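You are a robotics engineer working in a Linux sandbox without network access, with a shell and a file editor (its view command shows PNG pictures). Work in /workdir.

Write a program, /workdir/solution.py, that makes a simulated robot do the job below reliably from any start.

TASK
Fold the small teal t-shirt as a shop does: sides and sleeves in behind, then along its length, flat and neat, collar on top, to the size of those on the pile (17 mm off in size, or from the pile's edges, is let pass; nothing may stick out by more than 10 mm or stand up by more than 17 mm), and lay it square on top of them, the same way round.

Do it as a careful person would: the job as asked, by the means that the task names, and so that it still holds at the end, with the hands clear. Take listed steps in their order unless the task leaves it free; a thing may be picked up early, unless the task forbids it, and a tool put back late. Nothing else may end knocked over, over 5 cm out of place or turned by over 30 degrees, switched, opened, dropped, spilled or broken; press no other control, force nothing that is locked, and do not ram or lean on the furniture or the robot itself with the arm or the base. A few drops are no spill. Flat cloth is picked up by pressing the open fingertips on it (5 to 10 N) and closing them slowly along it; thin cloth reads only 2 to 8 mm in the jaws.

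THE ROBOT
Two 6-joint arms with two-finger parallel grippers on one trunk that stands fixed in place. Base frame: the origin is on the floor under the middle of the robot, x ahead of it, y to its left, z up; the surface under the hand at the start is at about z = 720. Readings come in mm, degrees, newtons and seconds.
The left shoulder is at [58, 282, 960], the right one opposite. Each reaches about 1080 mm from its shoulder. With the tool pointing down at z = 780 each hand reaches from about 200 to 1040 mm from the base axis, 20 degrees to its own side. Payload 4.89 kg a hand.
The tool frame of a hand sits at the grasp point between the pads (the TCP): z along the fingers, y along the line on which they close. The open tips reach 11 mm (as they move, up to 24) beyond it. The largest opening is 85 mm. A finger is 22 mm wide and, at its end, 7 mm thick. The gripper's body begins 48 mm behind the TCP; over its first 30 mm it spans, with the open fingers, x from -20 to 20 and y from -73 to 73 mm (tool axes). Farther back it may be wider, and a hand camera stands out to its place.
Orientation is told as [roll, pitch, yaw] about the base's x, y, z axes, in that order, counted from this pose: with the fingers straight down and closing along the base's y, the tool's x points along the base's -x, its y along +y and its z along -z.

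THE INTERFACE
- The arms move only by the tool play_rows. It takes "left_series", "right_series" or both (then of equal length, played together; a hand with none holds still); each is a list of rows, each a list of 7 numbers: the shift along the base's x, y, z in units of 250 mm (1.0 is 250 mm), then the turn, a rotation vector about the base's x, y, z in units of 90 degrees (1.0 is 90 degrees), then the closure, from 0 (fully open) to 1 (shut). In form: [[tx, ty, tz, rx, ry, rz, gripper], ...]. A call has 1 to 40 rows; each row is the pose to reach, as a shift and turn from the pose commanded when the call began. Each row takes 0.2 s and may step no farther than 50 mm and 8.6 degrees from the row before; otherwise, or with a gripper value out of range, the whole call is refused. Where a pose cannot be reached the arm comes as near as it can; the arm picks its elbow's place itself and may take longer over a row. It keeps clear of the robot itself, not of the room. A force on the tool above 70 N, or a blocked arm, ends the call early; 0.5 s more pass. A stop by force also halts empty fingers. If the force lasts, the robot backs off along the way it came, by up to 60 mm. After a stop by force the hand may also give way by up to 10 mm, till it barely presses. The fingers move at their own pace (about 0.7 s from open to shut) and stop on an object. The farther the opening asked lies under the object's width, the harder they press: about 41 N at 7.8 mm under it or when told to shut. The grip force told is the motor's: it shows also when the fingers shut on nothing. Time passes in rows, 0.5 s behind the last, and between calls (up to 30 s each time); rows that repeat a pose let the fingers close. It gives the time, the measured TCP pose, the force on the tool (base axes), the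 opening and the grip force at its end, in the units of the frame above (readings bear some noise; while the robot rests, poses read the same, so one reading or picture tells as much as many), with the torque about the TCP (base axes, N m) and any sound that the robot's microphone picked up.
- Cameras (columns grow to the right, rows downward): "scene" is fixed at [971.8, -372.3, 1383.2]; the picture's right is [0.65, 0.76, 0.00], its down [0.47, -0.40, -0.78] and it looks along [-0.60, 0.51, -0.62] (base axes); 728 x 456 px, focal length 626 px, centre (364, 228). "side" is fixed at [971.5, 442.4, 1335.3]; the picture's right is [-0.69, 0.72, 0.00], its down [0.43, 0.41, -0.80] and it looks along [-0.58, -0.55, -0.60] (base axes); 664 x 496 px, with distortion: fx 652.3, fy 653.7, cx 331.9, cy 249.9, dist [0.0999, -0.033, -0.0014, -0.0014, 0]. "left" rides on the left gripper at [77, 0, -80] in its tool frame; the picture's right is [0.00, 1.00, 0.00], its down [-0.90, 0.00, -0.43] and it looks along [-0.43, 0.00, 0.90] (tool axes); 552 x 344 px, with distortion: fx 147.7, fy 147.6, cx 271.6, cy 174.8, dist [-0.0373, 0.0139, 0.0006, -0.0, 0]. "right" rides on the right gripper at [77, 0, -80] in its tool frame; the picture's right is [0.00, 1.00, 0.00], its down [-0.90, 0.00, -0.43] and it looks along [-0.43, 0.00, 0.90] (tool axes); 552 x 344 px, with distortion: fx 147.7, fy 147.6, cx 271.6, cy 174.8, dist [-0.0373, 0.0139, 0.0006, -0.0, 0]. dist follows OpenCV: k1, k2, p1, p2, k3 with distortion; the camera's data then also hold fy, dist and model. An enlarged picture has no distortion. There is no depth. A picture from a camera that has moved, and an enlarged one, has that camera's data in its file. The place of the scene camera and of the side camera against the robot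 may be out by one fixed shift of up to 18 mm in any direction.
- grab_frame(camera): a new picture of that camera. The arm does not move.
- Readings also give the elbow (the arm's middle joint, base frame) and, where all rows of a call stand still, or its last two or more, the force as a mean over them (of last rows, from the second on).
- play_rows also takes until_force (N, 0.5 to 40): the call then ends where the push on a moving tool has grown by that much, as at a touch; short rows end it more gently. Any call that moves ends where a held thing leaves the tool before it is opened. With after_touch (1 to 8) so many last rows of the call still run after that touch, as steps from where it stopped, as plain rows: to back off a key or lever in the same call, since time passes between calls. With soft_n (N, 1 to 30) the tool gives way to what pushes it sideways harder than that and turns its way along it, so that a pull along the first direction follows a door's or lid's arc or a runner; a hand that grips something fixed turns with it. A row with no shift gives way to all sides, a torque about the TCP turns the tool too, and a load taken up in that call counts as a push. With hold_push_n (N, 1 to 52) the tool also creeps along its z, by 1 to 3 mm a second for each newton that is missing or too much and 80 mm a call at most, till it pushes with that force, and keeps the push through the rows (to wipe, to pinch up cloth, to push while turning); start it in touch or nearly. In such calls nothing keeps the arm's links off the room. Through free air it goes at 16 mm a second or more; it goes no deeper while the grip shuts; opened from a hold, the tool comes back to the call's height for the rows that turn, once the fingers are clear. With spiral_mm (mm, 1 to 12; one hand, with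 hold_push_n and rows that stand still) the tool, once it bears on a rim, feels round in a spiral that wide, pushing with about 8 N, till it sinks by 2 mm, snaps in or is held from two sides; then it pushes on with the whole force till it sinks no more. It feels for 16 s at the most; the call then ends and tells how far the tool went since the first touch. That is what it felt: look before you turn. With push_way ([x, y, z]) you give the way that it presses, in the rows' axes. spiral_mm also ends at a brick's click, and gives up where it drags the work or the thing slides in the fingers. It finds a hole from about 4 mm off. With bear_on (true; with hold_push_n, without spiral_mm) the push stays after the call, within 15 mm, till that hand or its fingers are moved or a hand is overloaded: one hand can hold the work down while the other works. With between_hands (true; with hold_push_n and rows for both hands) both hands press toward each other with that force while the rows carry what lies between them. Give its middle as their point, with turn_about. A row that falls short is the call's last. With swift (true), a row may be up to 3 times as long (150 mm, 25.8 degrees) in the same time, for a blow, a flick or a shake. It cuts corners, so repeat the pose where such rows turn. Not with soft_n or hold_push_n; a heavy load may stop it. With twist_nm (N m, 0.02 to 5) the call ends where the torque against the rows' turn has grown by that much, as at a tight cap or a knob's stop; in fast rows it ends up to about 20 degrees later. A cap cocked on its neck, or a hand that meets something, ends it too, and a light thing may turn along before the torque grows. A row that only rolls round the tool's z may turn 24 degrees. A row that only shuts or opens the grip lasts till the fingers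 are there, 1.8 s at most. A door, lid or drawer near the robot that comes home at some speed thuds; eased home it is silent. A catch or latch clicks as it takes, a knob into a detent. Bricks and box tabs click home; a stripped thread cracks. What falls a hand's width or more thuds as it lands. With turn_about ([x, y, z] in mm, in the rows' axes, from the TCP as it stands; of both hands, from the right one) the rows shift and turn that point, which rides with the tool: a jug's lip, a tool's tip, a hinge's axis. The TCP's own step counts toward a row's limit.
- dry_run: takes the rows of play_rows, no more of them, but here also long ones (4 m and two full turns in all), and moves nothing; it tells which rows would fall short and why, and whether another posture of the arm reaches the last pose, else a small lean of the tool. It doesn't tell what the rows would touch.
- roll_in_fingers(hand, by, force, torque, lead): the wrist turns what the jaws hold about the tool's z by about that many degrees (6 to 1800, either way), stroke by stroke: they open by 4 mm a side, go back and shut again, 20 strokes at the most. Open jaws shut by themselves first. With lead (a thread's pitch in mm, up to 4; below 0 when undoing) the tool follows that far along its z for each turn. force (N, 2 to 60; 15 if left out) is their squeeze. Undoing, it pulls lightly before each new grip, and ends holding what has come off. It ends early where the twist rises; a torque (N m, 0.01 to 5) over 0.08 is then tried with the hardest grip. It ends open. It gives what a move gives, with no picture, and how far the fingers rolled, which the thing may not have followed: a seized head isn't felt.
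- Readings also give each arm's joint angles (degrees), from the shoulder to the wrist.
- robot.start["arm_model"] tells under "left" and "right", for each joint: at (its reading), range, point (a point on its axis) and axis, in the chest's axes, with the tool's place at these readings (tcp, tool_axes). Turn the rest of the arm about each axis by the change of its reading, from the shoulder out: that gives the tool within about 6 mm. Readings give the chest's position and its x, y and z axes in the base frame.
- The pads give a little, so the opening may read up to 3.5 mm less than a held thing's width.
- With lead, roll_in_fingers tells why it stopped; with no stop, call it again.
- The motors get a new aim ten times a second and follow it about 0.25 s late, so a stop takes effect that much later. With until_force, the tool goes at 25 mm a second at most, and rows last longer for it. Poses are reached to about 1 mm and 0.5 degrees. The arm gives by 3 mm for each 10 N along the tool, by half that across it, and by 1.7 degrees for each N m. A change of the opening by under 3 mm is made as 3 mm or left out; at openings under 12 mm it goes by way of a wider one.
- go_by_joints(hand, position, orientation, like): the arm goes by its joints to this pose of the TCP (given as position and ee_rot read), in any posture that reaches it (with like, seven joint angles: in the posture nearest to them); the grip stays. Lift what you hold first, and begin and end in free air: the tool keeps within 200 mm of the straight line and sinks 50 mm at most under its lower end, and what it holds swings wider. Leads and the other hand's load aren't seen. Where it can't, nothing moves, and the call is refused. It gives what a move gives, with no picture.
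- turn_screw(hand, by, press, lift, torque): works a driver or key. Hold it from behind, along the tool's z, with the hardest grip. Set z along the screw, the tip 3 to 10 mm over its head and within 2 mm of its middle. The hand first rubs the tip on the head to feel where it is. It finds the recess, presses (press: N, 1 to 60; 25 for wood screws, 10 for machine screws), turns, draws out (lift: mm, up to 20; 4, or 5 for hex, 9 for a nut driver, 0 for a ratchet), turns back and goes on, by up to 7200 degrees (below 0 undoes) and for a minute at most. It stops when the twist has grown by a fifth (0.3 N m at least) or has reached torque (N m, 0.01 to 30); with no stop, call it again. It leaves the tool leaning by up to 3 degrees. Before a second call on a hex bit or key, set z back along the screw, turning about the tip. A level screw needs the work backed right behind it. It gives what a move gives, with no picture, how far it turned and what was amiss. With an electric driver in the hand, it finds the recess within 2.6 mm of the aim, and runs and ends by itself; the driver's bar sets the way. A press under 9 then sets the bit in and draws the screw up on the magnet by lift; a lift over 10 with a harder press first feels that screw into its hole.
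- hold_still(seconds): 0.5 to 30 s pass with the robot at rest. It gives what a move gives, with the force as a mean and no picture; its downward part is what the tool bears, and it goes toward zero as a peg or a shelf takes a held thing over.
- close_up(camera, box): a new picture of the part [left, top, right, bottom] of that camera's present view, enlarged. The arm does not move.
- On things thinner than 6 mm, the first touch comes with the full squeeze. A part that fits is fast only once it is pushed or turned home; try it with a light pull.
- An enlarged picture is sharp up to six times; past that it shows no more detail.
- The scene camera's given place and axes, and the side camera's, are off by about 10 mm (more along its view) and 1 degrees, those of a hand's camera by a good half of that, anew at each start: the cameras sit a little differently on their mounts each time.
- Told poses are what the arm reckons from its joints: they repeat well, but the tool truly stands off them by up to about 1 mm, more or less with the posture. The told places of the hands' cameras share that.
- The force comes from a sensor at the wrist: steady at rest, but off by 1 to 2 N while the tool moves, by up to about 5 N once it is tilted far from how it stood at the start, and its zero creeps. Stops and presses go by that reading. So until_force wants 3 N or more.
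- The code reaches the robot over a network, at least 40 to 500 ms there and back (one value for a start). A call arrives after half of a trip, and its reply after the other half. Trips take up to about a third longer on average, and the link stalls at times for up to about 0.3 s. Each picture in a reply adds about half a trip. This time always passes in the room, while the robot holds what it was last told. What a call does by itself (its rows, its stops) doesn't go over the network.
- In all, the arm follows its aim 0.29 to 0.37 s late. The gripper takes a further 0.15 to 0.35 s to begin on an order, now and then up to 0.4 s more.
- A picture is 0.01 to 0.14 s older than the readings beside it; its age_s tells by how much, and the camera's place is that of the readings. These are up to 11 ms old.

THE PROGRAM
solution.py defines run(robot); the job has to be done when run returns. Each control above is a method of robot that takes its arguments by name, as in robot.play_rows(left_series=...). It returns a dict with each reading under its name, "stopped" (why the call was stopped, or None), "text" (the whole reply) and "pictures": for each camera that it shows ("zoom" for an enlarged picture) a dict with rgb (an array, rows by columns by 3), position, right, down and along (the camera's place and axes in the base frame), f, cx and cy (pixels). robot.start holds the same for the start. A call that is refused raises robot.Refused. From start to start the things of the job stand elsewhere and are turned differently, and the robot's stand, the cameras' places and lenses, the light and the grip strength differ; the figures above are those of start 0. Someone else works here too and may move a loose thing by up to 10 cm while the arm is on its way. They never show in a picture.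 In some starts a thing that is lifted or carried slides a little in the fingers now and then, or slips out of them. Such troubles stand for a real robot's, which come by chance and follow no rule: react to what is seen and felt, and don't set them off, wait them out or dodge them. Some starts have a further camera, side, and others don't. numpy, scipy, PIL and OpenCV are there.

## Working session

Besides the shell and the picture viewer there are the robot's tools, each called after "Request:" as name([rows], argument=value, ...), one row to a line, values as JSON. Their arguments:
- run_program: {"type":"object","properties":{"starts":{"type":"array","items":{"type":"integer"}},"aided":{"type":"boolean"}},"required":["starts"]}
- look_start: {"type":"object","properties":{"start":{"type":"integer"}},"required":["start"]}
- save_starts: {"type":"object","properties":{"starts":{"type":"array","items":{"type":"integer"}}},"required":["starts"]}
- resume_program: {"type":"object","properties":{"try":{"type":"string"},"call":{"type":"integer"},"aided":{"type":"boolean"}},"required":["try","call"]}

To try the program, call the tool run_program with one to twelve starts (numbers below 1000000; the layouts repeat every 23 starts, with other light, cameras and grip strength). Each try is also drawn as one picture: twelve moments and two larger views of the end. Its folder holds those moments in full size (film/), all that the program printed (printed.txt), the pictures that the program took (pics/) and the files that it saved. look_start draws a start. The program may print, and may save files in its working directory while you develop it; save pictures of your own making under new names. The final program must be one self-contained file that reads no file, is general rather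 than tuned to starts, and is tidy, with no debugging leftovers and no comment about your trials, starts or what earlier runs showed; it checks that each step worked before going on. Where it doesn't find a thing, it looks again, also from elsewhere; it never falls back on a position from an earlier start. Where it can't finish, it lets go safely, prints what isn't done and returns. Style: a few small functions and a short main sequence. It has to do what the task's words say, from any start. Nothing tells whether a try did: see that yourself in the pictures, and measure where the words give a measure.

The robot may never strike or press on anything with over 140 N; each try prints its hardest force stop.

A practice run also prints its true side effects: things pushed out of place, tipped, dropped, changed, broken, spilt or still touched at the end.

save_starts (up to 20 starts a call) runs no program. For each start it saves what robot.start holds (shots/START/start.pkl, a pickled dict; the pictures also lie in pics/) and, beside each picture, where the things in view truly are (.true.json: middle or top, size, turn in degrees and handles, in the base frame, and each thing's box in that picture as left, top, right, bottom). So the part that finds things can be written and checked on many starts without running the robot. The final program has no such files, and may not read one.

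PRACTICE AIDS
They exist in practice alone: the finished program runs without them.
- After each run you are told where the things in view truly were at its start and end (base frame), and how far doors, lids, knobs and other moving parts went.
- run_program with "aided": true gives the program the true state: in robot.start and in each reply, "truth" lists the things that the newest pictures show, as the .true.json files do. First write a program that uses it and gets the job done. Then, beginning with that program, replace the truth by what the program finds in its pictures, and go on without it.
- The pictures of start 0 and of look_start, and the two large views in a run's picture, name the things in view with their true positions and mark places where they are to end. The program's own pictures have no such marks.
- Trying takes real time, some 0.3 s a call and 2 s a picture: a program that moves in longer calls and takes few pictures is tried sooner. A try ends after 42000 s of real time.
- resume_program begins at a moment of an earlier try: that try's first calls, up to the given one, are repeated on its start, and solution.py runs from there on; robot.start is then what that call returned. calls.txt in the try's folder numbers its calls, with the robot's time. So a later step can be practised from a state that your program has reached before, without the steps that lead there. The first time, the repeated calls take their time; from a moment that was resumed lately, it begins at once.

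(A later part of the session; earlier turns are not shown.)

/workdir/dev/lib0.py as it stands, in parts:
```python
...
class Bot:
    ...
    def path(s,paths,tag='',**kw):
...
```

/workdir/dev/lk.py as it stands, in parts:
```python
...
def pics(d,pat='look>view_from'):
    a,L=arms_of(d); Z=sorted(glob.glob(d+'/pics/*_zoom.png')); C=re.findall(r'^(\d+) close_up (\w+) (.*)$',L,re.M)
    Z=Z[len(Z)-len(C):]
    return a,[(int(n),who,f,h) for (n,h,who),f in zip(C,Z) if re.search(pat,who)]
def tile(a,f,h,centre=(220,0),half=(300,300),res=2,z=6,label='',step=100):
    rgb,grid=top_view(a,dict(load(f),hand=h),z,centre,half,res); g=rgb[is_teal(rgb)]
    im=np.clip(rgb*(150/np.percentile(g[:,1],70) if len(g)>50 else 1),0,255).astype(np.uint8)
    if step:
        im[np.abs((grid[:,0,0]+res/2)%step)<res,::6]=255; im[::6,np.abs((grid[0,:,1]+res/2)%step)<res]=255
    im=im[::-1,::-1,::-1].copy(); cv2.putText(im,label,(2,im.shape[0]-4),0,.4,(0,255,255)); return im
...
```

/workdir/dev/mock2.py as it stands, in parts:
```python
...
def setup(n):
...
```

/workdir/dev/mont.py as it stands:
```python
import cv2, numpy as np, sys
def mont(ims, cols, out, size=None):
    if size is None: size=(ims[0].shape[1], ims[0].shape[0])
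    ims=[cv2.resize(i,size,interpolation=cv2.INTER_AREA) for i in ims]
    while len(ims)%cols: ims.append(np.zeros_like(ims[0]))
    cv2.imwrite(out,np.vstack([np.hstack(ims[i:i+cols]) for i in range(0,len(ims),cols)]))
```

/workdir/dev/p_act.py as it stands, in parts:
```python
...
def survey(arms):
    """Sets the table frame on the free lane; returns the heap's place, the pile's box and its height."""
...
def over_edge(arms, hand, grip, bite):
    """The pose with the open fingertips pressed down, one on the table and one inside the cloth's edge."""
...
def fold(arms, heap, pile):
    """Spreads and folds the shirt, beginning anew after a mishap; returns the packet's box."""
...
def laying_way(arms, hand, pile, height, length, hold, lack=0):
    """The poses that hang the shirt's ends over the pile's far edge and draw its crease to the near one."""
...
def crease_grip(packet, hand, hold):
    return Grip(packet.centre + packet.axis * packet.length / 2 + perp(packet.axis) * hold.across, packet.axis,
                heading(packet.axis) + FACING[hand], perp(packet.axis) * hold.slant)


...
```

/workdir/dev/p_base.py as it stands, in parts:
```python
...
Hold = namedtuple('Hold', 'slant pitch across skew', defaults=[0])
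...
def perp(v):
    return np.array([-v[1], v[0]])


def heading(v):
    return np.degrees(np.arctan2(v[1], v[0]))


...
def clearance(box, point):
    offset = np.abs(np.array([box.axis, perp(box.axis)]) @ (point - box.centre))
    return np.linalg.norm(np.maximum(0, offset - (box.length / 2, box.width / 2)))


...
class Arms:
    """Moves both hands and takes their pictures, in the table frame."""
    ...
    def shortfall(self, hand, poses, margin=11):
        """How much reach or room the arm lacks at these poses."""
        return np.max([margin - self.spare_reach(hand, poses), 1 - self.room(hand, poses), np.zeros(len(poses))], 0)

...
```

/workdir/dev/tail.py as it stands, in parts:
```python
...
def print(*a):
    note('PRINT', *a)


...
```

```bash
cd /workdir/dev; cat > /tmp/sl.py <<'P'
import sys; sys.path.insert(0,'/workdir/dev')
import numpy as np, mock2
from itertools import product
for n in map(int,sys.argv[1:]):
    S,m,st,loc=mock2.setup(n)
    arms=S.Arms(m)
    heap,pile,h=S.survey(arms); packet=S.fold(arms,heap,pile)
    print('L',n,pile.centre.round(),round(S.heading(pile.axis)),'packet',packet.centre.round(),round(S.heading(packet.axis)))
    out=[packet.centre+packet.axis*a*packet.length/2+S.perp(packet.axis)*b*88 for a,b in product(np.linspace(-1,1,15),(-1,0,1))]
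    for s in range(0,201,25):
        p=pile._replace(centre=pile.centre+S.perp(pile.axis)*s)
        row=[]
        for hand,ac,sl in(('left',66,range(-5,-31,-3)),('right',-66,range(5,-29,-3))):
            for pitch in (45,24,3):
                r=[]
                for x in sl:
                    x=S.over_edge(arms,hand,S.crease_grip(packet,hand,S.Hold(x,pitch,ac)),S.CREASE)[4:6]@S.perp(packet.axis)
                    r.append((round(arms.shortfall(hand,S.laying_way(arms,hand,p,h,229,S.Hold(x,pitch,ac))).max()),-x))
                    if r[-1][0]==0: break
                b=min(r); row.append('%3d/%3d'%(b[0],-b[1]))
                if b[0]==0 and (hand=='right' or n not in(10,18)) or hand=='left' and n not in (10,18): break
            row.append('|')
        print('   s',s,'gap %3d'%min(S.clearance(p,q) for q in out),*row)
        if s>=75 and n not in(10,18,11,19,4): break
P
(python3 /tmp/sl.py 10 11 4 9 15 1 8 > /tmp/a.txt &  python3 /tmp/sl.py 18 19 13 16 14 22 12 > /tmp/b.txt; wait); cat /tmp/a.txt /tmp/b.txt
```

```text
L 10 [ 298. -401.] 9 packet [133. -27.] 45
   s 0 gap 164 143/-26 143/-26 143/-26 |  46/-28   0/  5 |
   s 25 gap 139 130/-29 130/-29 130/-29 |  38/-28   0/  5 |
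   s 50 gap 115 119/-23 119/-23 118/-26 |  29/-28   0/  5 |
   s 75 gap  92 107/-26 107/-26 107/-23 |  20/-28   0/  5 |
   s 100 gap  69  96/-23  96/-23  96/-23 |   9/-28   0/  5 |
   s 125 gap  48  85/-23  85/-23  85/-23 |   0/-28 |
   s 150 gap  28  75/-20  75/-20  75/-23 |   0/-22 |
   s 175 gap   7  65/-20  65/-20  65/-23 |   0/-19 |
   s 200 gap   0  56/-20  56/-20  56/-20 |   0/-13 |
L 11 [ 333. -437.] -5 packet [166.  -0.] 0
   s 0 gap 244  58/-29 |   0/  5 |
   s 25 gap 219  40/-29 |   0/  5 |
   s 50 gap 195  22/-29 |   0/  5 |
   s 75 gap 170   4/-29 |   0/  5 |
   s 100 gap 145   0/-20 |   0/  5 |
   s 125 gap 120   0/-11 |   0/  5 |
   s 150 gap  95   0/ -5 |   0/  5 |
   s 175 gap  70   0/ -5 |   0/  5 |
   s 200 gap  45   0/ -5 |   0/  5 |
L 4 [ 227. -376.] -6 packet [118.  -0.] 0
   s 0 gap 182   5/-29 |   0/  5 |
   s 25 gap 157   0/-20 |   0/  5 |
   s 50 gap 132   0/-11 |   0/  5 |
   s 75 gap 107   0/ -5 |   0/  5 |
   s 100 gap  82   0/ -5 |   0/  5 |
   s 125 gap  57   0/ -5 |   0/  5 |
   s 150 gap  33   0/ -5 |   0/  5 |
   s 175 gap   8   0/ -5 |   0/  5 |
   s 200 gap   0   0/ -5 |   0/  5 |
L 9 [ 294. -405.] 11 packet [ 77. -90.] 0
   s 0 gap 147   0/ -5 |  23/-10  21/-10  20/-10 |
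   s 25 gap 122   0/ -5 |  10/-10   8/-10   8/-10 |
   s 50 gap  97   0/ -5 |   0/-10 |
   s 75 gap  72   0/ -5 |   0/ -4 |
L 15 [ 277. -363.] 33 packet [107.  -0.] 0
   s 0 gap 165   0/ -5 |  59/ -5  38/ -5  19/ -5 |
   s 25 gap 140   0/ -5 |  46/ -5  29/ -5  11/ -5 |
   s 50 gap 115   0/ -5 |  36/ -4  19/ -5   3/ -5 |
   s 75 gap  90   0/ -5 |  23/ -5   8/ -5   0/ -4 |
L 1 [ 175. -388.] -3 packet [166.   0.] 0
   s 0 gap 199   0/ -5 |   0/-10 |
   s 25 gap 174   0/ -5 |   0/ -4 |
   s 50 gap 149   0/ -5 |   0/  2 |
   s 75 gap 124   0/ -5 |   0/  5 |
L 8 [ 306. -396.] 6 packet [116. -10.] 0
   s 0 gap 209   0/ -5 |   0/-16 |
   s 25 gap 184   0/ -5 |   0/-10 |
   s 50 gap 159   0/ -5 |   0/ -4 |
   s 75 gap 134   0/ -5 |   0/  2 |
L 18 [ 286. -354.] 1 packet [131. -28.] 45
   s 0 gap 106  70/-26  70/-23  70/-23 |  50/  4  37/ -1   0/  4 |
   s 25 gap  86  59/-23  59/-23  59/-26 |  51/-28  39/  1   0/  4 |
   s 50 gap  68  49/-23  49/-23  49/-23 |  57/-22  40/  4   0/  4 |
   s 75 gap  50  39/-20  39/-20  39/-23 |  60/ -1  26/-28   0/  4 |
   s 100 gap  32  30/-20  30/-20  30/-20 |  59/  4   7/-28   0/  4 |
   s 125 gap  14  21/-17  21/-17  21/-17 |  61/-28   0/-25 |
   s 150 gap   0  12/-20  12/-20  12/-20 |  35/-28   0/-19 |
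   s 175 gap   0   5/-14   5/-14   4/-17 |   9/-28   0/-13 |
   s 200 gap   0   0/-11   0/-11   0/-11 |   0/-25 |
L 19 [ 327. -414.] -3 packet [166.  -0.] 0
   s 0 gap 225  50/-29 |   0/ -4 |
   s 25 gap 200  33/-29 |   0/  2 |
   s 50 gap 175  17/-29 |   0/  5 |
   s 75 gap 150   1/-29 |   0/  5 |
   s 100 gap 125   0/-17 |   0/  5 |
   s 125 gap 101   0/ -8 |   0/  5 |
   s 150 gap  76   0/ -5 |   0/  5 |
   s 175 gap  51   0/ -5 |   0/  5 |
   s 200 gap  26   0/ -5 |   0/  5 |
L 13 [ 227. -412.] 31 packet [ 78. -90.] 0
   s 0 gap 122   0/ -5 |  21/-15   0/-13 |
   s 25 gap  97   0/ -5 |   3/-15   0/-10 |
   s 50 gap  72   0/ -5 |   0/-13 |
   s 75 gap  47   0/ -5 |   0/ -7 |
L 16 [ 260. -387.] 20 packet [116. -20.] 0
   s 0 gap 177   0/ -5 |   0/-10 |
   s 25 gap 152   0/ -5 |   0/ -7 |
   s 50 gap 127   0/ -5 |   0/ -1 |
   s 75 gap 102   0/ -5 |   0/  5 |
L 14 [ 193. -403.] 10 packet [156. -10.] 0
   s 0 gap 192   0/ -5 |   0/-10 |
   s 25 gap 167   0/ -5 |   0/ -4 |
   s 50 gap 143   0/ -5 |   0/  5 |
   s 75 gap 118   0/ -5 |   0/  5 |
L 22 [ 203. -408.] 13 packet [116. -10.] 0
   s 0 gap 201   0/ -8 |   0/ -1 |
   s 25 gap 176   0/ -5 |   0/  2 |
   s 50 gap 151   0/ -5 |   0/  5 |
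   s 75 gap 126   0/ -5 |   0/  5 |
L 12 [ 272. -409.] 14 packet [116. -40.] 0
   s 0 gap 188   0/-17 |   0/ -7 |
   s 25 gap 163   0/-11 |   0/ -1 |
   s 50 gap 138   0/ -5 |   0/  5 |
   s 75 gap 113   0/ -5 |   0/  5 |
```

```bash
cd /workdir/dev; cat lk.py | head -30; cat > lk2.py <<'P'
from lk import *
run=sys.argv[1]; ims=[]
for s in sys.argv[2:]:
    d=f'../runs/{run}_start{s}'; a,P=pics(d)
    for p in [p for p in P if 'look>' in p[1] and ('spread' in p[1] or 'open_up' in p[1] or p[1].endswith('fold>look>view_from'))][:7]: ims.append(tile(a,p[2],p[3],(225,0),(300,300),2.2,8,f's{s} #{p[0]}',100))
mont(ims,7,'v.png',(272,272))
P
python3 lk2.py 033 1160 1137 1114
```

```text
import sys,re,glob,json,os
from p_base import *
from vis import load
from mont import mont
import pickle
def arms_of(d):
    L=open(d+'/log.txt').read(); o,ang,m=json.loads(re.findall(r'FRAME (.*)',L)[-1])
    a=Arms.__new__(Arms); a.origin=np.array(o); a.turn=Rotation.from_euler('z',ang,degrees=True); a.mount={h:np.array(v) for h,v in m.items()}
    return a,L
def pics(d,pat='look>view_from'):
    a,L=arms_of(d); Z=sorted(glob.glob(d+'/pics/*_zoom.png')); C=re.findall(r'^(\d+) close_up (\w+) (.*)$',L,re.M)
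    Z=Z[len(Z)-len(C):]
    return a,[(int(n),who,f,h) for (n,h,who),f in zip(C,Z) if re.search(pat,who)]
def tile(a,f,h,centre=(220,0),half=(300,300),res=2,z=6,label='',step=100):
    rgb,grid=top_view(a,dict(load(f),hand=h),z,centre,half,res); g=rgb[is_teal(rgb)]
    im=np.clip(rgb*(150/np.percentile(g[:,1],70) if len(g)>50 else 1),0,255).astype(np.uint8)
    if step:
        im[np.abs((grid[:,0,0]+res/2)%step)<res,::6]=255; im[::6,np.abs((grid[0,:,1]+res/2)%step)<res]=255
    im=im[::-1,::-1,::-1].copy(); cv2.putText(im,label,(2,im.shape[0]-4),0,.4,(0,255,255)); return im
if __name__=='__main__':
    run=sys.argv[1]; idx=[int(i) for i in sys.argv[2].split(',')]; res=float(sys.argv[3]); cols=int(sys.argv[4]); S=sys.argv[5:] or sorted([d.split('start')[1] for d in glob.glob(f'../runs/{run}_start*')],key=int)
    ims=[]
    for s in S:
        a,P=pics(f'../runs/{run}_start{s}')
        for i in idx:
            ims.append(tile(a,P[i][2],P[i][3],res=res,label=f's{s} #{P[i][0]}') if -len(P)<=i<len(P) else np.zeros((10,10,3),np.uint8))
    mont(ims,cols,'v.png',(int(600/res),)*2)
```

View /workdir/dev/v.png

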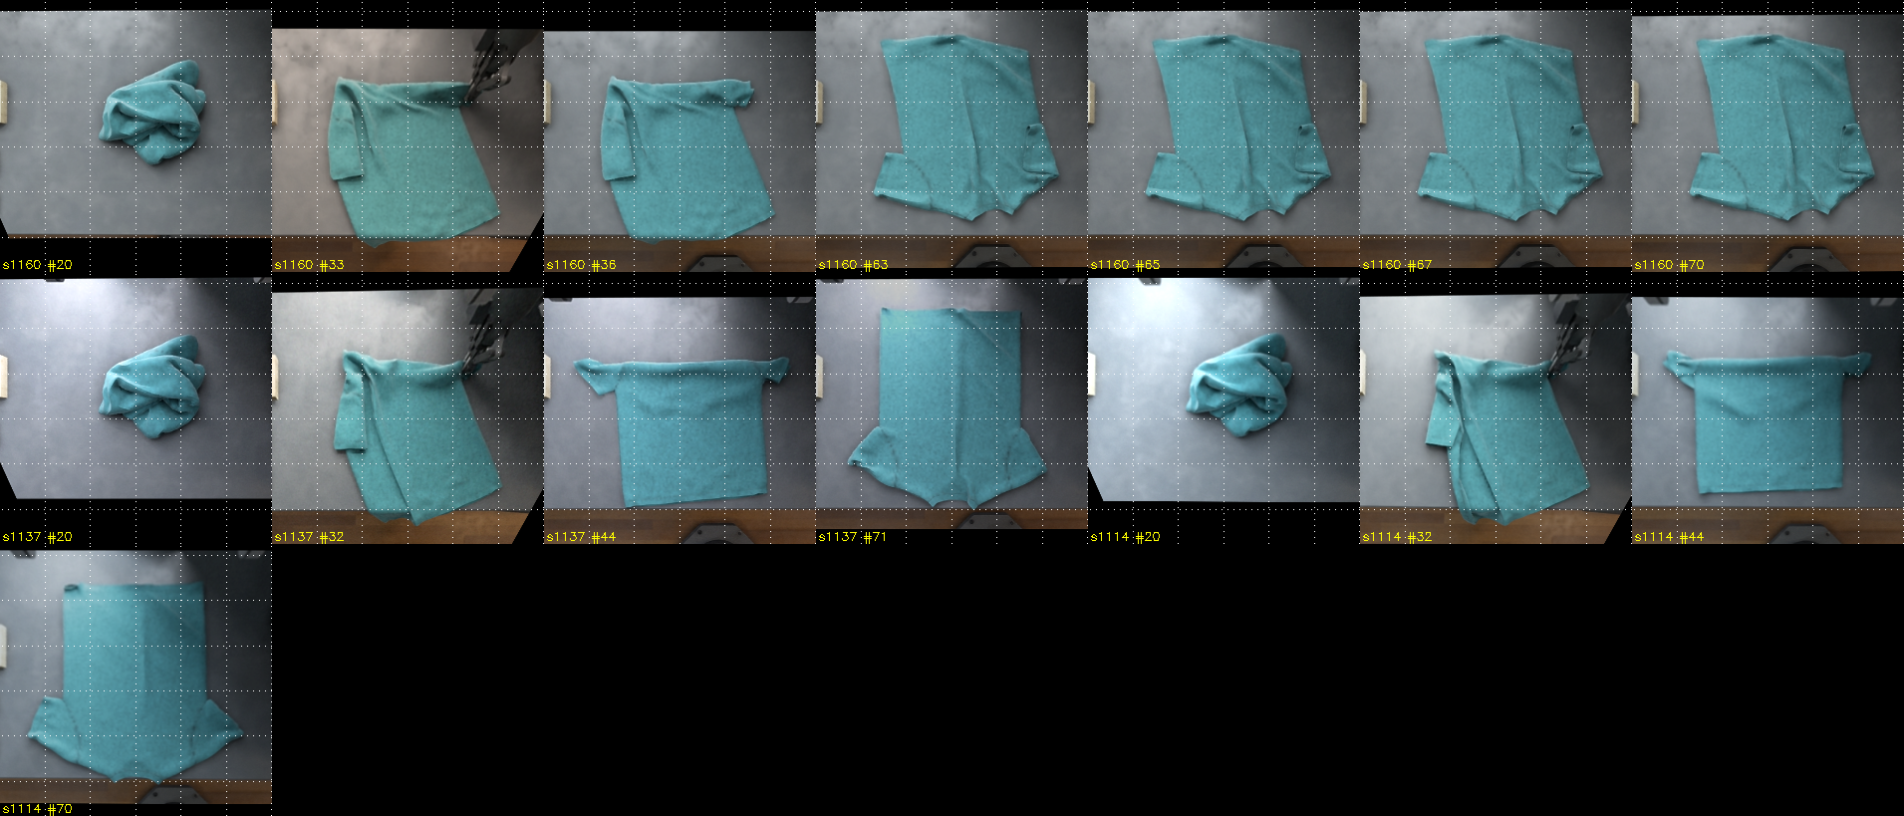

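```bash
cd /workdir/dev; cat > /tmp/sl.py <<'P'
import sys,time; sys.path.insert(0,'/workdir/dev')
import numpy as np, mock2
from itertools import product
for n in map(int,sys.argv[1:]):
    S,m,st,loc=mock2.setup(n)
    arms=S.Arms(m)
    heap,pile,h=S.survey(arms); packet=S.fold(arms,heap,pile)
    print('L',n,pile.centre.round(),round(S.heading(pile.axis)),'packet',packet.centre.round(),round(S.heading(packet.axis)),'bases',arms.base['left'].round(),arms.base['right'].round())
    out=[packet.centre+packet.axis*a*packet.length/2+S.perp(packet.axis)*b*88 for a,b in product(np.linspace(-1,1,15),(-1,0,1))]
    SL={hand:[S.over_edge(arms,hand,S.crease_grip(packet,hand,S.Hold(x,45,ac)),S.CREASE)[4:6]@S.perp(packet.axis) for x in sl] for hand,ac,sl in(('left',66,range(-5,-31,-3)),('right',-66,range(5,-20,-3)))}
    print({k:np.round(v).astype(int).tolist() for k,v in SL.items()})
    for al in (0,-40,-80,-120,-160):
      row=[]
      for s in (0,40,80,120):
        p=pile._replace(centre=pile.centre+S.perp(pile.axis)*s+pile.axis*al)
        row.append('g%3d'%min(S.clearance(p,q) for q in out))
        for hand,ac,pitches in(('left',66,(45,)),('right',-66,(45,24,3))):
            for pitch in pitches:
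                r=[]
                for x in SL[hand]:
                    r.append((round(arms.shortfall(hand,S.laying_way(arms,hand,p,h,229,S.Hold(x,pitch,ac))).max()),-x))
                    if r[-1][0]==0: break
                b=min(r)
                if b[0]==0: break
            row.append('%3d/%3d'%(b[0],-b[1])+('p%-2d'%pitch if hand=='right' else ''))
        row.append('|')
      print('  %4d'%al,*row)
P
(python3 /tmp/sl.py 10 11 15 > /tmp/a.txt &  python3 /tmp/sl.py 18 19 9 > /tmp/b.txt; wait); cat /tmp/a.txt /tmp/b.txt
```

```text
L 10 [ 298. -401.] 9 packet [133. -27.] 45 bases [-735.  123.  240.] [-141. -471.  240.]
{'left': [-5, -8, -11, -14, -17, -20, -23, -26, -29], 'right': [5, 2, -1, -4, -7, -10, -13, -16, -19]}
     0 g164 143/-26   0/  5p24 | g125 123/-26   0/  5p24 | g 87 105/-23   0/  5p24 | g 52  87/-23   0/  5p24 |
   -40 g161 108/-29   0/  5p24 | g121  88/-26   0/  5p24 | g 81  69/-23   0/  5p24 | g 41  51/-23   0/  5p24 |
   -80 g161  73/-29   0/  5p3  | g121  53/-26   0/  5p3  | g 81  33/-26   0/  5p3  | g 41  14/-26   0/  5p3  |
  -120 g161  74/-29   0/  5p3  | g121  39/-29   0/  5p3  | g 81   2/-29   0/  5p3  | g 41   0/-23   0/  5p3  |
  -160 g161  92/-29   0/  5p3  | g121  54/-29   0/  5p3  | g 81  16/-29   0/  5p3  | g 41   0/-26   0/  5p3  |
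L 11 [ 333. -437.] -5 packet [166.  -0.] 0 bases [-270.  486.  240.] [-270. -354.  240.]
{'left': [-5, -8, -11, -14, -17, -20, -23, -26, -29], 'right': [5, 2, -1, -4, -7, -10, -13, -16, -19]}
     0 g244  58/-29   0/  5p45 | g205  29/-29   0/  5p45 | g165   0/-29   0/  5p45 | g125   0/-14   0/  5p45 |
   -40 g241  31/-29   0/  5p45 | g201   1/-29   0/  5p45 | g161   0/-14   0/  5p45 | g121   0/ -5   0/  5p45 |
   -80 g237   6/-29   0/  5p45 | g198   0/-17   0/  5p45 | g158   0/ -5   0/  5p45 | g118   0/ -5   0/  5p45 |
  -120 g234   0/-23   0/  5p24 | g194   0/-14   0/  5p24 | g154   0/ -8   0/  5p24 | g114   0/ -5   0/-19p45 |
  -160 g230   9/-29   0/  5p24 | g191   0/-26   0/  5p24 | g151   0/-17   0/  5p24 | g111   0/-11   0/  5p24 |
L 15 [ 277. -363.] 33 packet [107.  -0.] 0 bases [-370.  136.  240.] [-370. -704.  240.]
{'left': [-5, -8, -11, -14, -17, -20, -23, -26, -29], 'right': [5, 2, -1, -4, -5, -5, -5, -5, -5]}
     0 g165   0/ -5  19/ -5p3  | g125   0/ -5   7/ -5p3  | g 85   0/ -5   0/ -1p3  | g 45   0/ -5   0/ -1p24 |
   -40 g168   0/ -5  26/ -5p3  | g129   0/ -5  13/ -5p3  | g 90   0/ -5   0/ -5p3  | g 54   0/ -5   0/ -4p24 |
   -80 g179   0/ -5  35/ -5p3  | g143   0/ -5  19/ -5p3  | g109   0/ -5   2/ -5p3  | g 76   0/ -5   0/ -4p24 |
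  -120 g198   0/ -5  29/ -5p3  | g165   0/ -5  19/ -5p3  | g131   0/ -5   4/ -5p3  | g 98   0/ -5   0/ -1p3  |
  -160 g220   0/ -5  24/ -5p3  | g187   0/ -5  16/ -1p3  | g153   0/ -5   0/ -5p3  | g119   0/ -5   0/ -4p45 |
L 18 [ 286. -354.] 1 packet [131. -28.] 45 bases [-635.  205.  240.] [ -41. -389.  240.]
{'left': [-5, -8, -11, -14, -17, -20, -23, -26, -29], 'right': [5, 2, -1, -4, -7, -10, -13, -16, -19]}
     0 g106  70/-26   0/  4p3  | g 75  53/-23   0/  4p3  | g 46  37/-20   0/  4p3  | g 18  23/-17   0/  4p3  |
   -40 g 92  63/-29   0/  4p3  | g 53  25/-29   0/  4p3  | g 19   0/-26   0/  4p3  | g  0   0/-17   0/  4p3  |
   -80 g 90  73/-29  17/  4p3  | g 50  34/-29  21/  4p3  | g 10   0/-29   5/-19p3  | g  0   0/-20   0/-10p3  |
  -120 g 90  72/-29  37/  4p3  | g 50  32/-29  38/  4p3  | g 10   0/-29  33/-19p3  | g  0   0/-20   7/-19p3  |
  -160 g 90  68/-29  37/  4p3  | g 50  34/-29  37/  4p3  | g 10   8/-29  36/  1p3  | g  0   0/-26  28/-19p3  |
L 19 [ 327. -414.] -3 packet [166.  -0.] 0 bases [-370.  420.  240.] [-370. -420.  240.]
{'left': [-5, -8, -11, -14, -17, -20, -23, -26, -29], 'right': [5, 2, -1, -4, -7, -10, -13, -16, -19]}
     0 g225  50/-29   0/ -4p45 | g185  23/-29   0/  5p45 | g145   0/-26   0/  5p45 | g106   0/-11   0/  5p45 |
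   -40 g223  20/-29   0/ -1p45 | g183   0/-23   0/  5p45 | g143   0/-11   0/  5p45 | g103   0/ -5   0/  5p45 |
   -80 g221   0/-23   0/ -1p45 | g181   0/-11   0/  5p45 | g141   0/ -5   0/  5p45 | g101   0/ -5   0/  5p45 |
  -120 g219   0/-11   0/  2p45 | g179   0/ -5   0/  5p45 | g139   0/ -5   0/  5p45 | g 99   0/ -5   0/  5p45 |
  -160 g217   0/ -5   0/  2p45 | g177   0/ -5   0/  5p45 | g137   0/ -5   0/  5p45 | g 97   0/ -5   0/  5p45 |
L 9 [ 294. -405.] 11 packet [ 77. -90.] 0 bases [-470.  145.  240.] [-470. -695.  240.]
{'left': [-5, -8, -11, -14, -17, -20, -23, -26, -29], 'right': [5, 2, -1, -4, -7, -10, -10, -10, -10]}
     0 g147   0/ -5  20/-10p3  | g107   0/ -5   2/-10p3  | g 67   0/ -5   0/ -4p45 | g 27   0/ -5   0/  5p45 |
   -40 g147   0/ -5  19/-10p3  | g107   0/ -5   0/-10p45 | g 67   0/ -5   0/ -4p45 | g 27   0/ -5   0/  5p45 |
   -80 g147   0/ -5  20/-10p3  | g107   0/ -5   1/-10p3  | g 67   0/ -5   0/ -4p45 | g 27   0/ -5   0/  5p45 |
  -120 g147   0/ -5  19/-10p3  | g107   0/ -5   0/-10p45 | g 67   0/ -5   0/ -4p45 | g 27   0/ -5   0/  5p45 |
  -160 g147   0/ -5  19/-10p3  | g107   0/ -5   0/-10p45 | g 67   0/ -5   0/ -4p45 | g 27   0/ -5   0/  5p45 |
```

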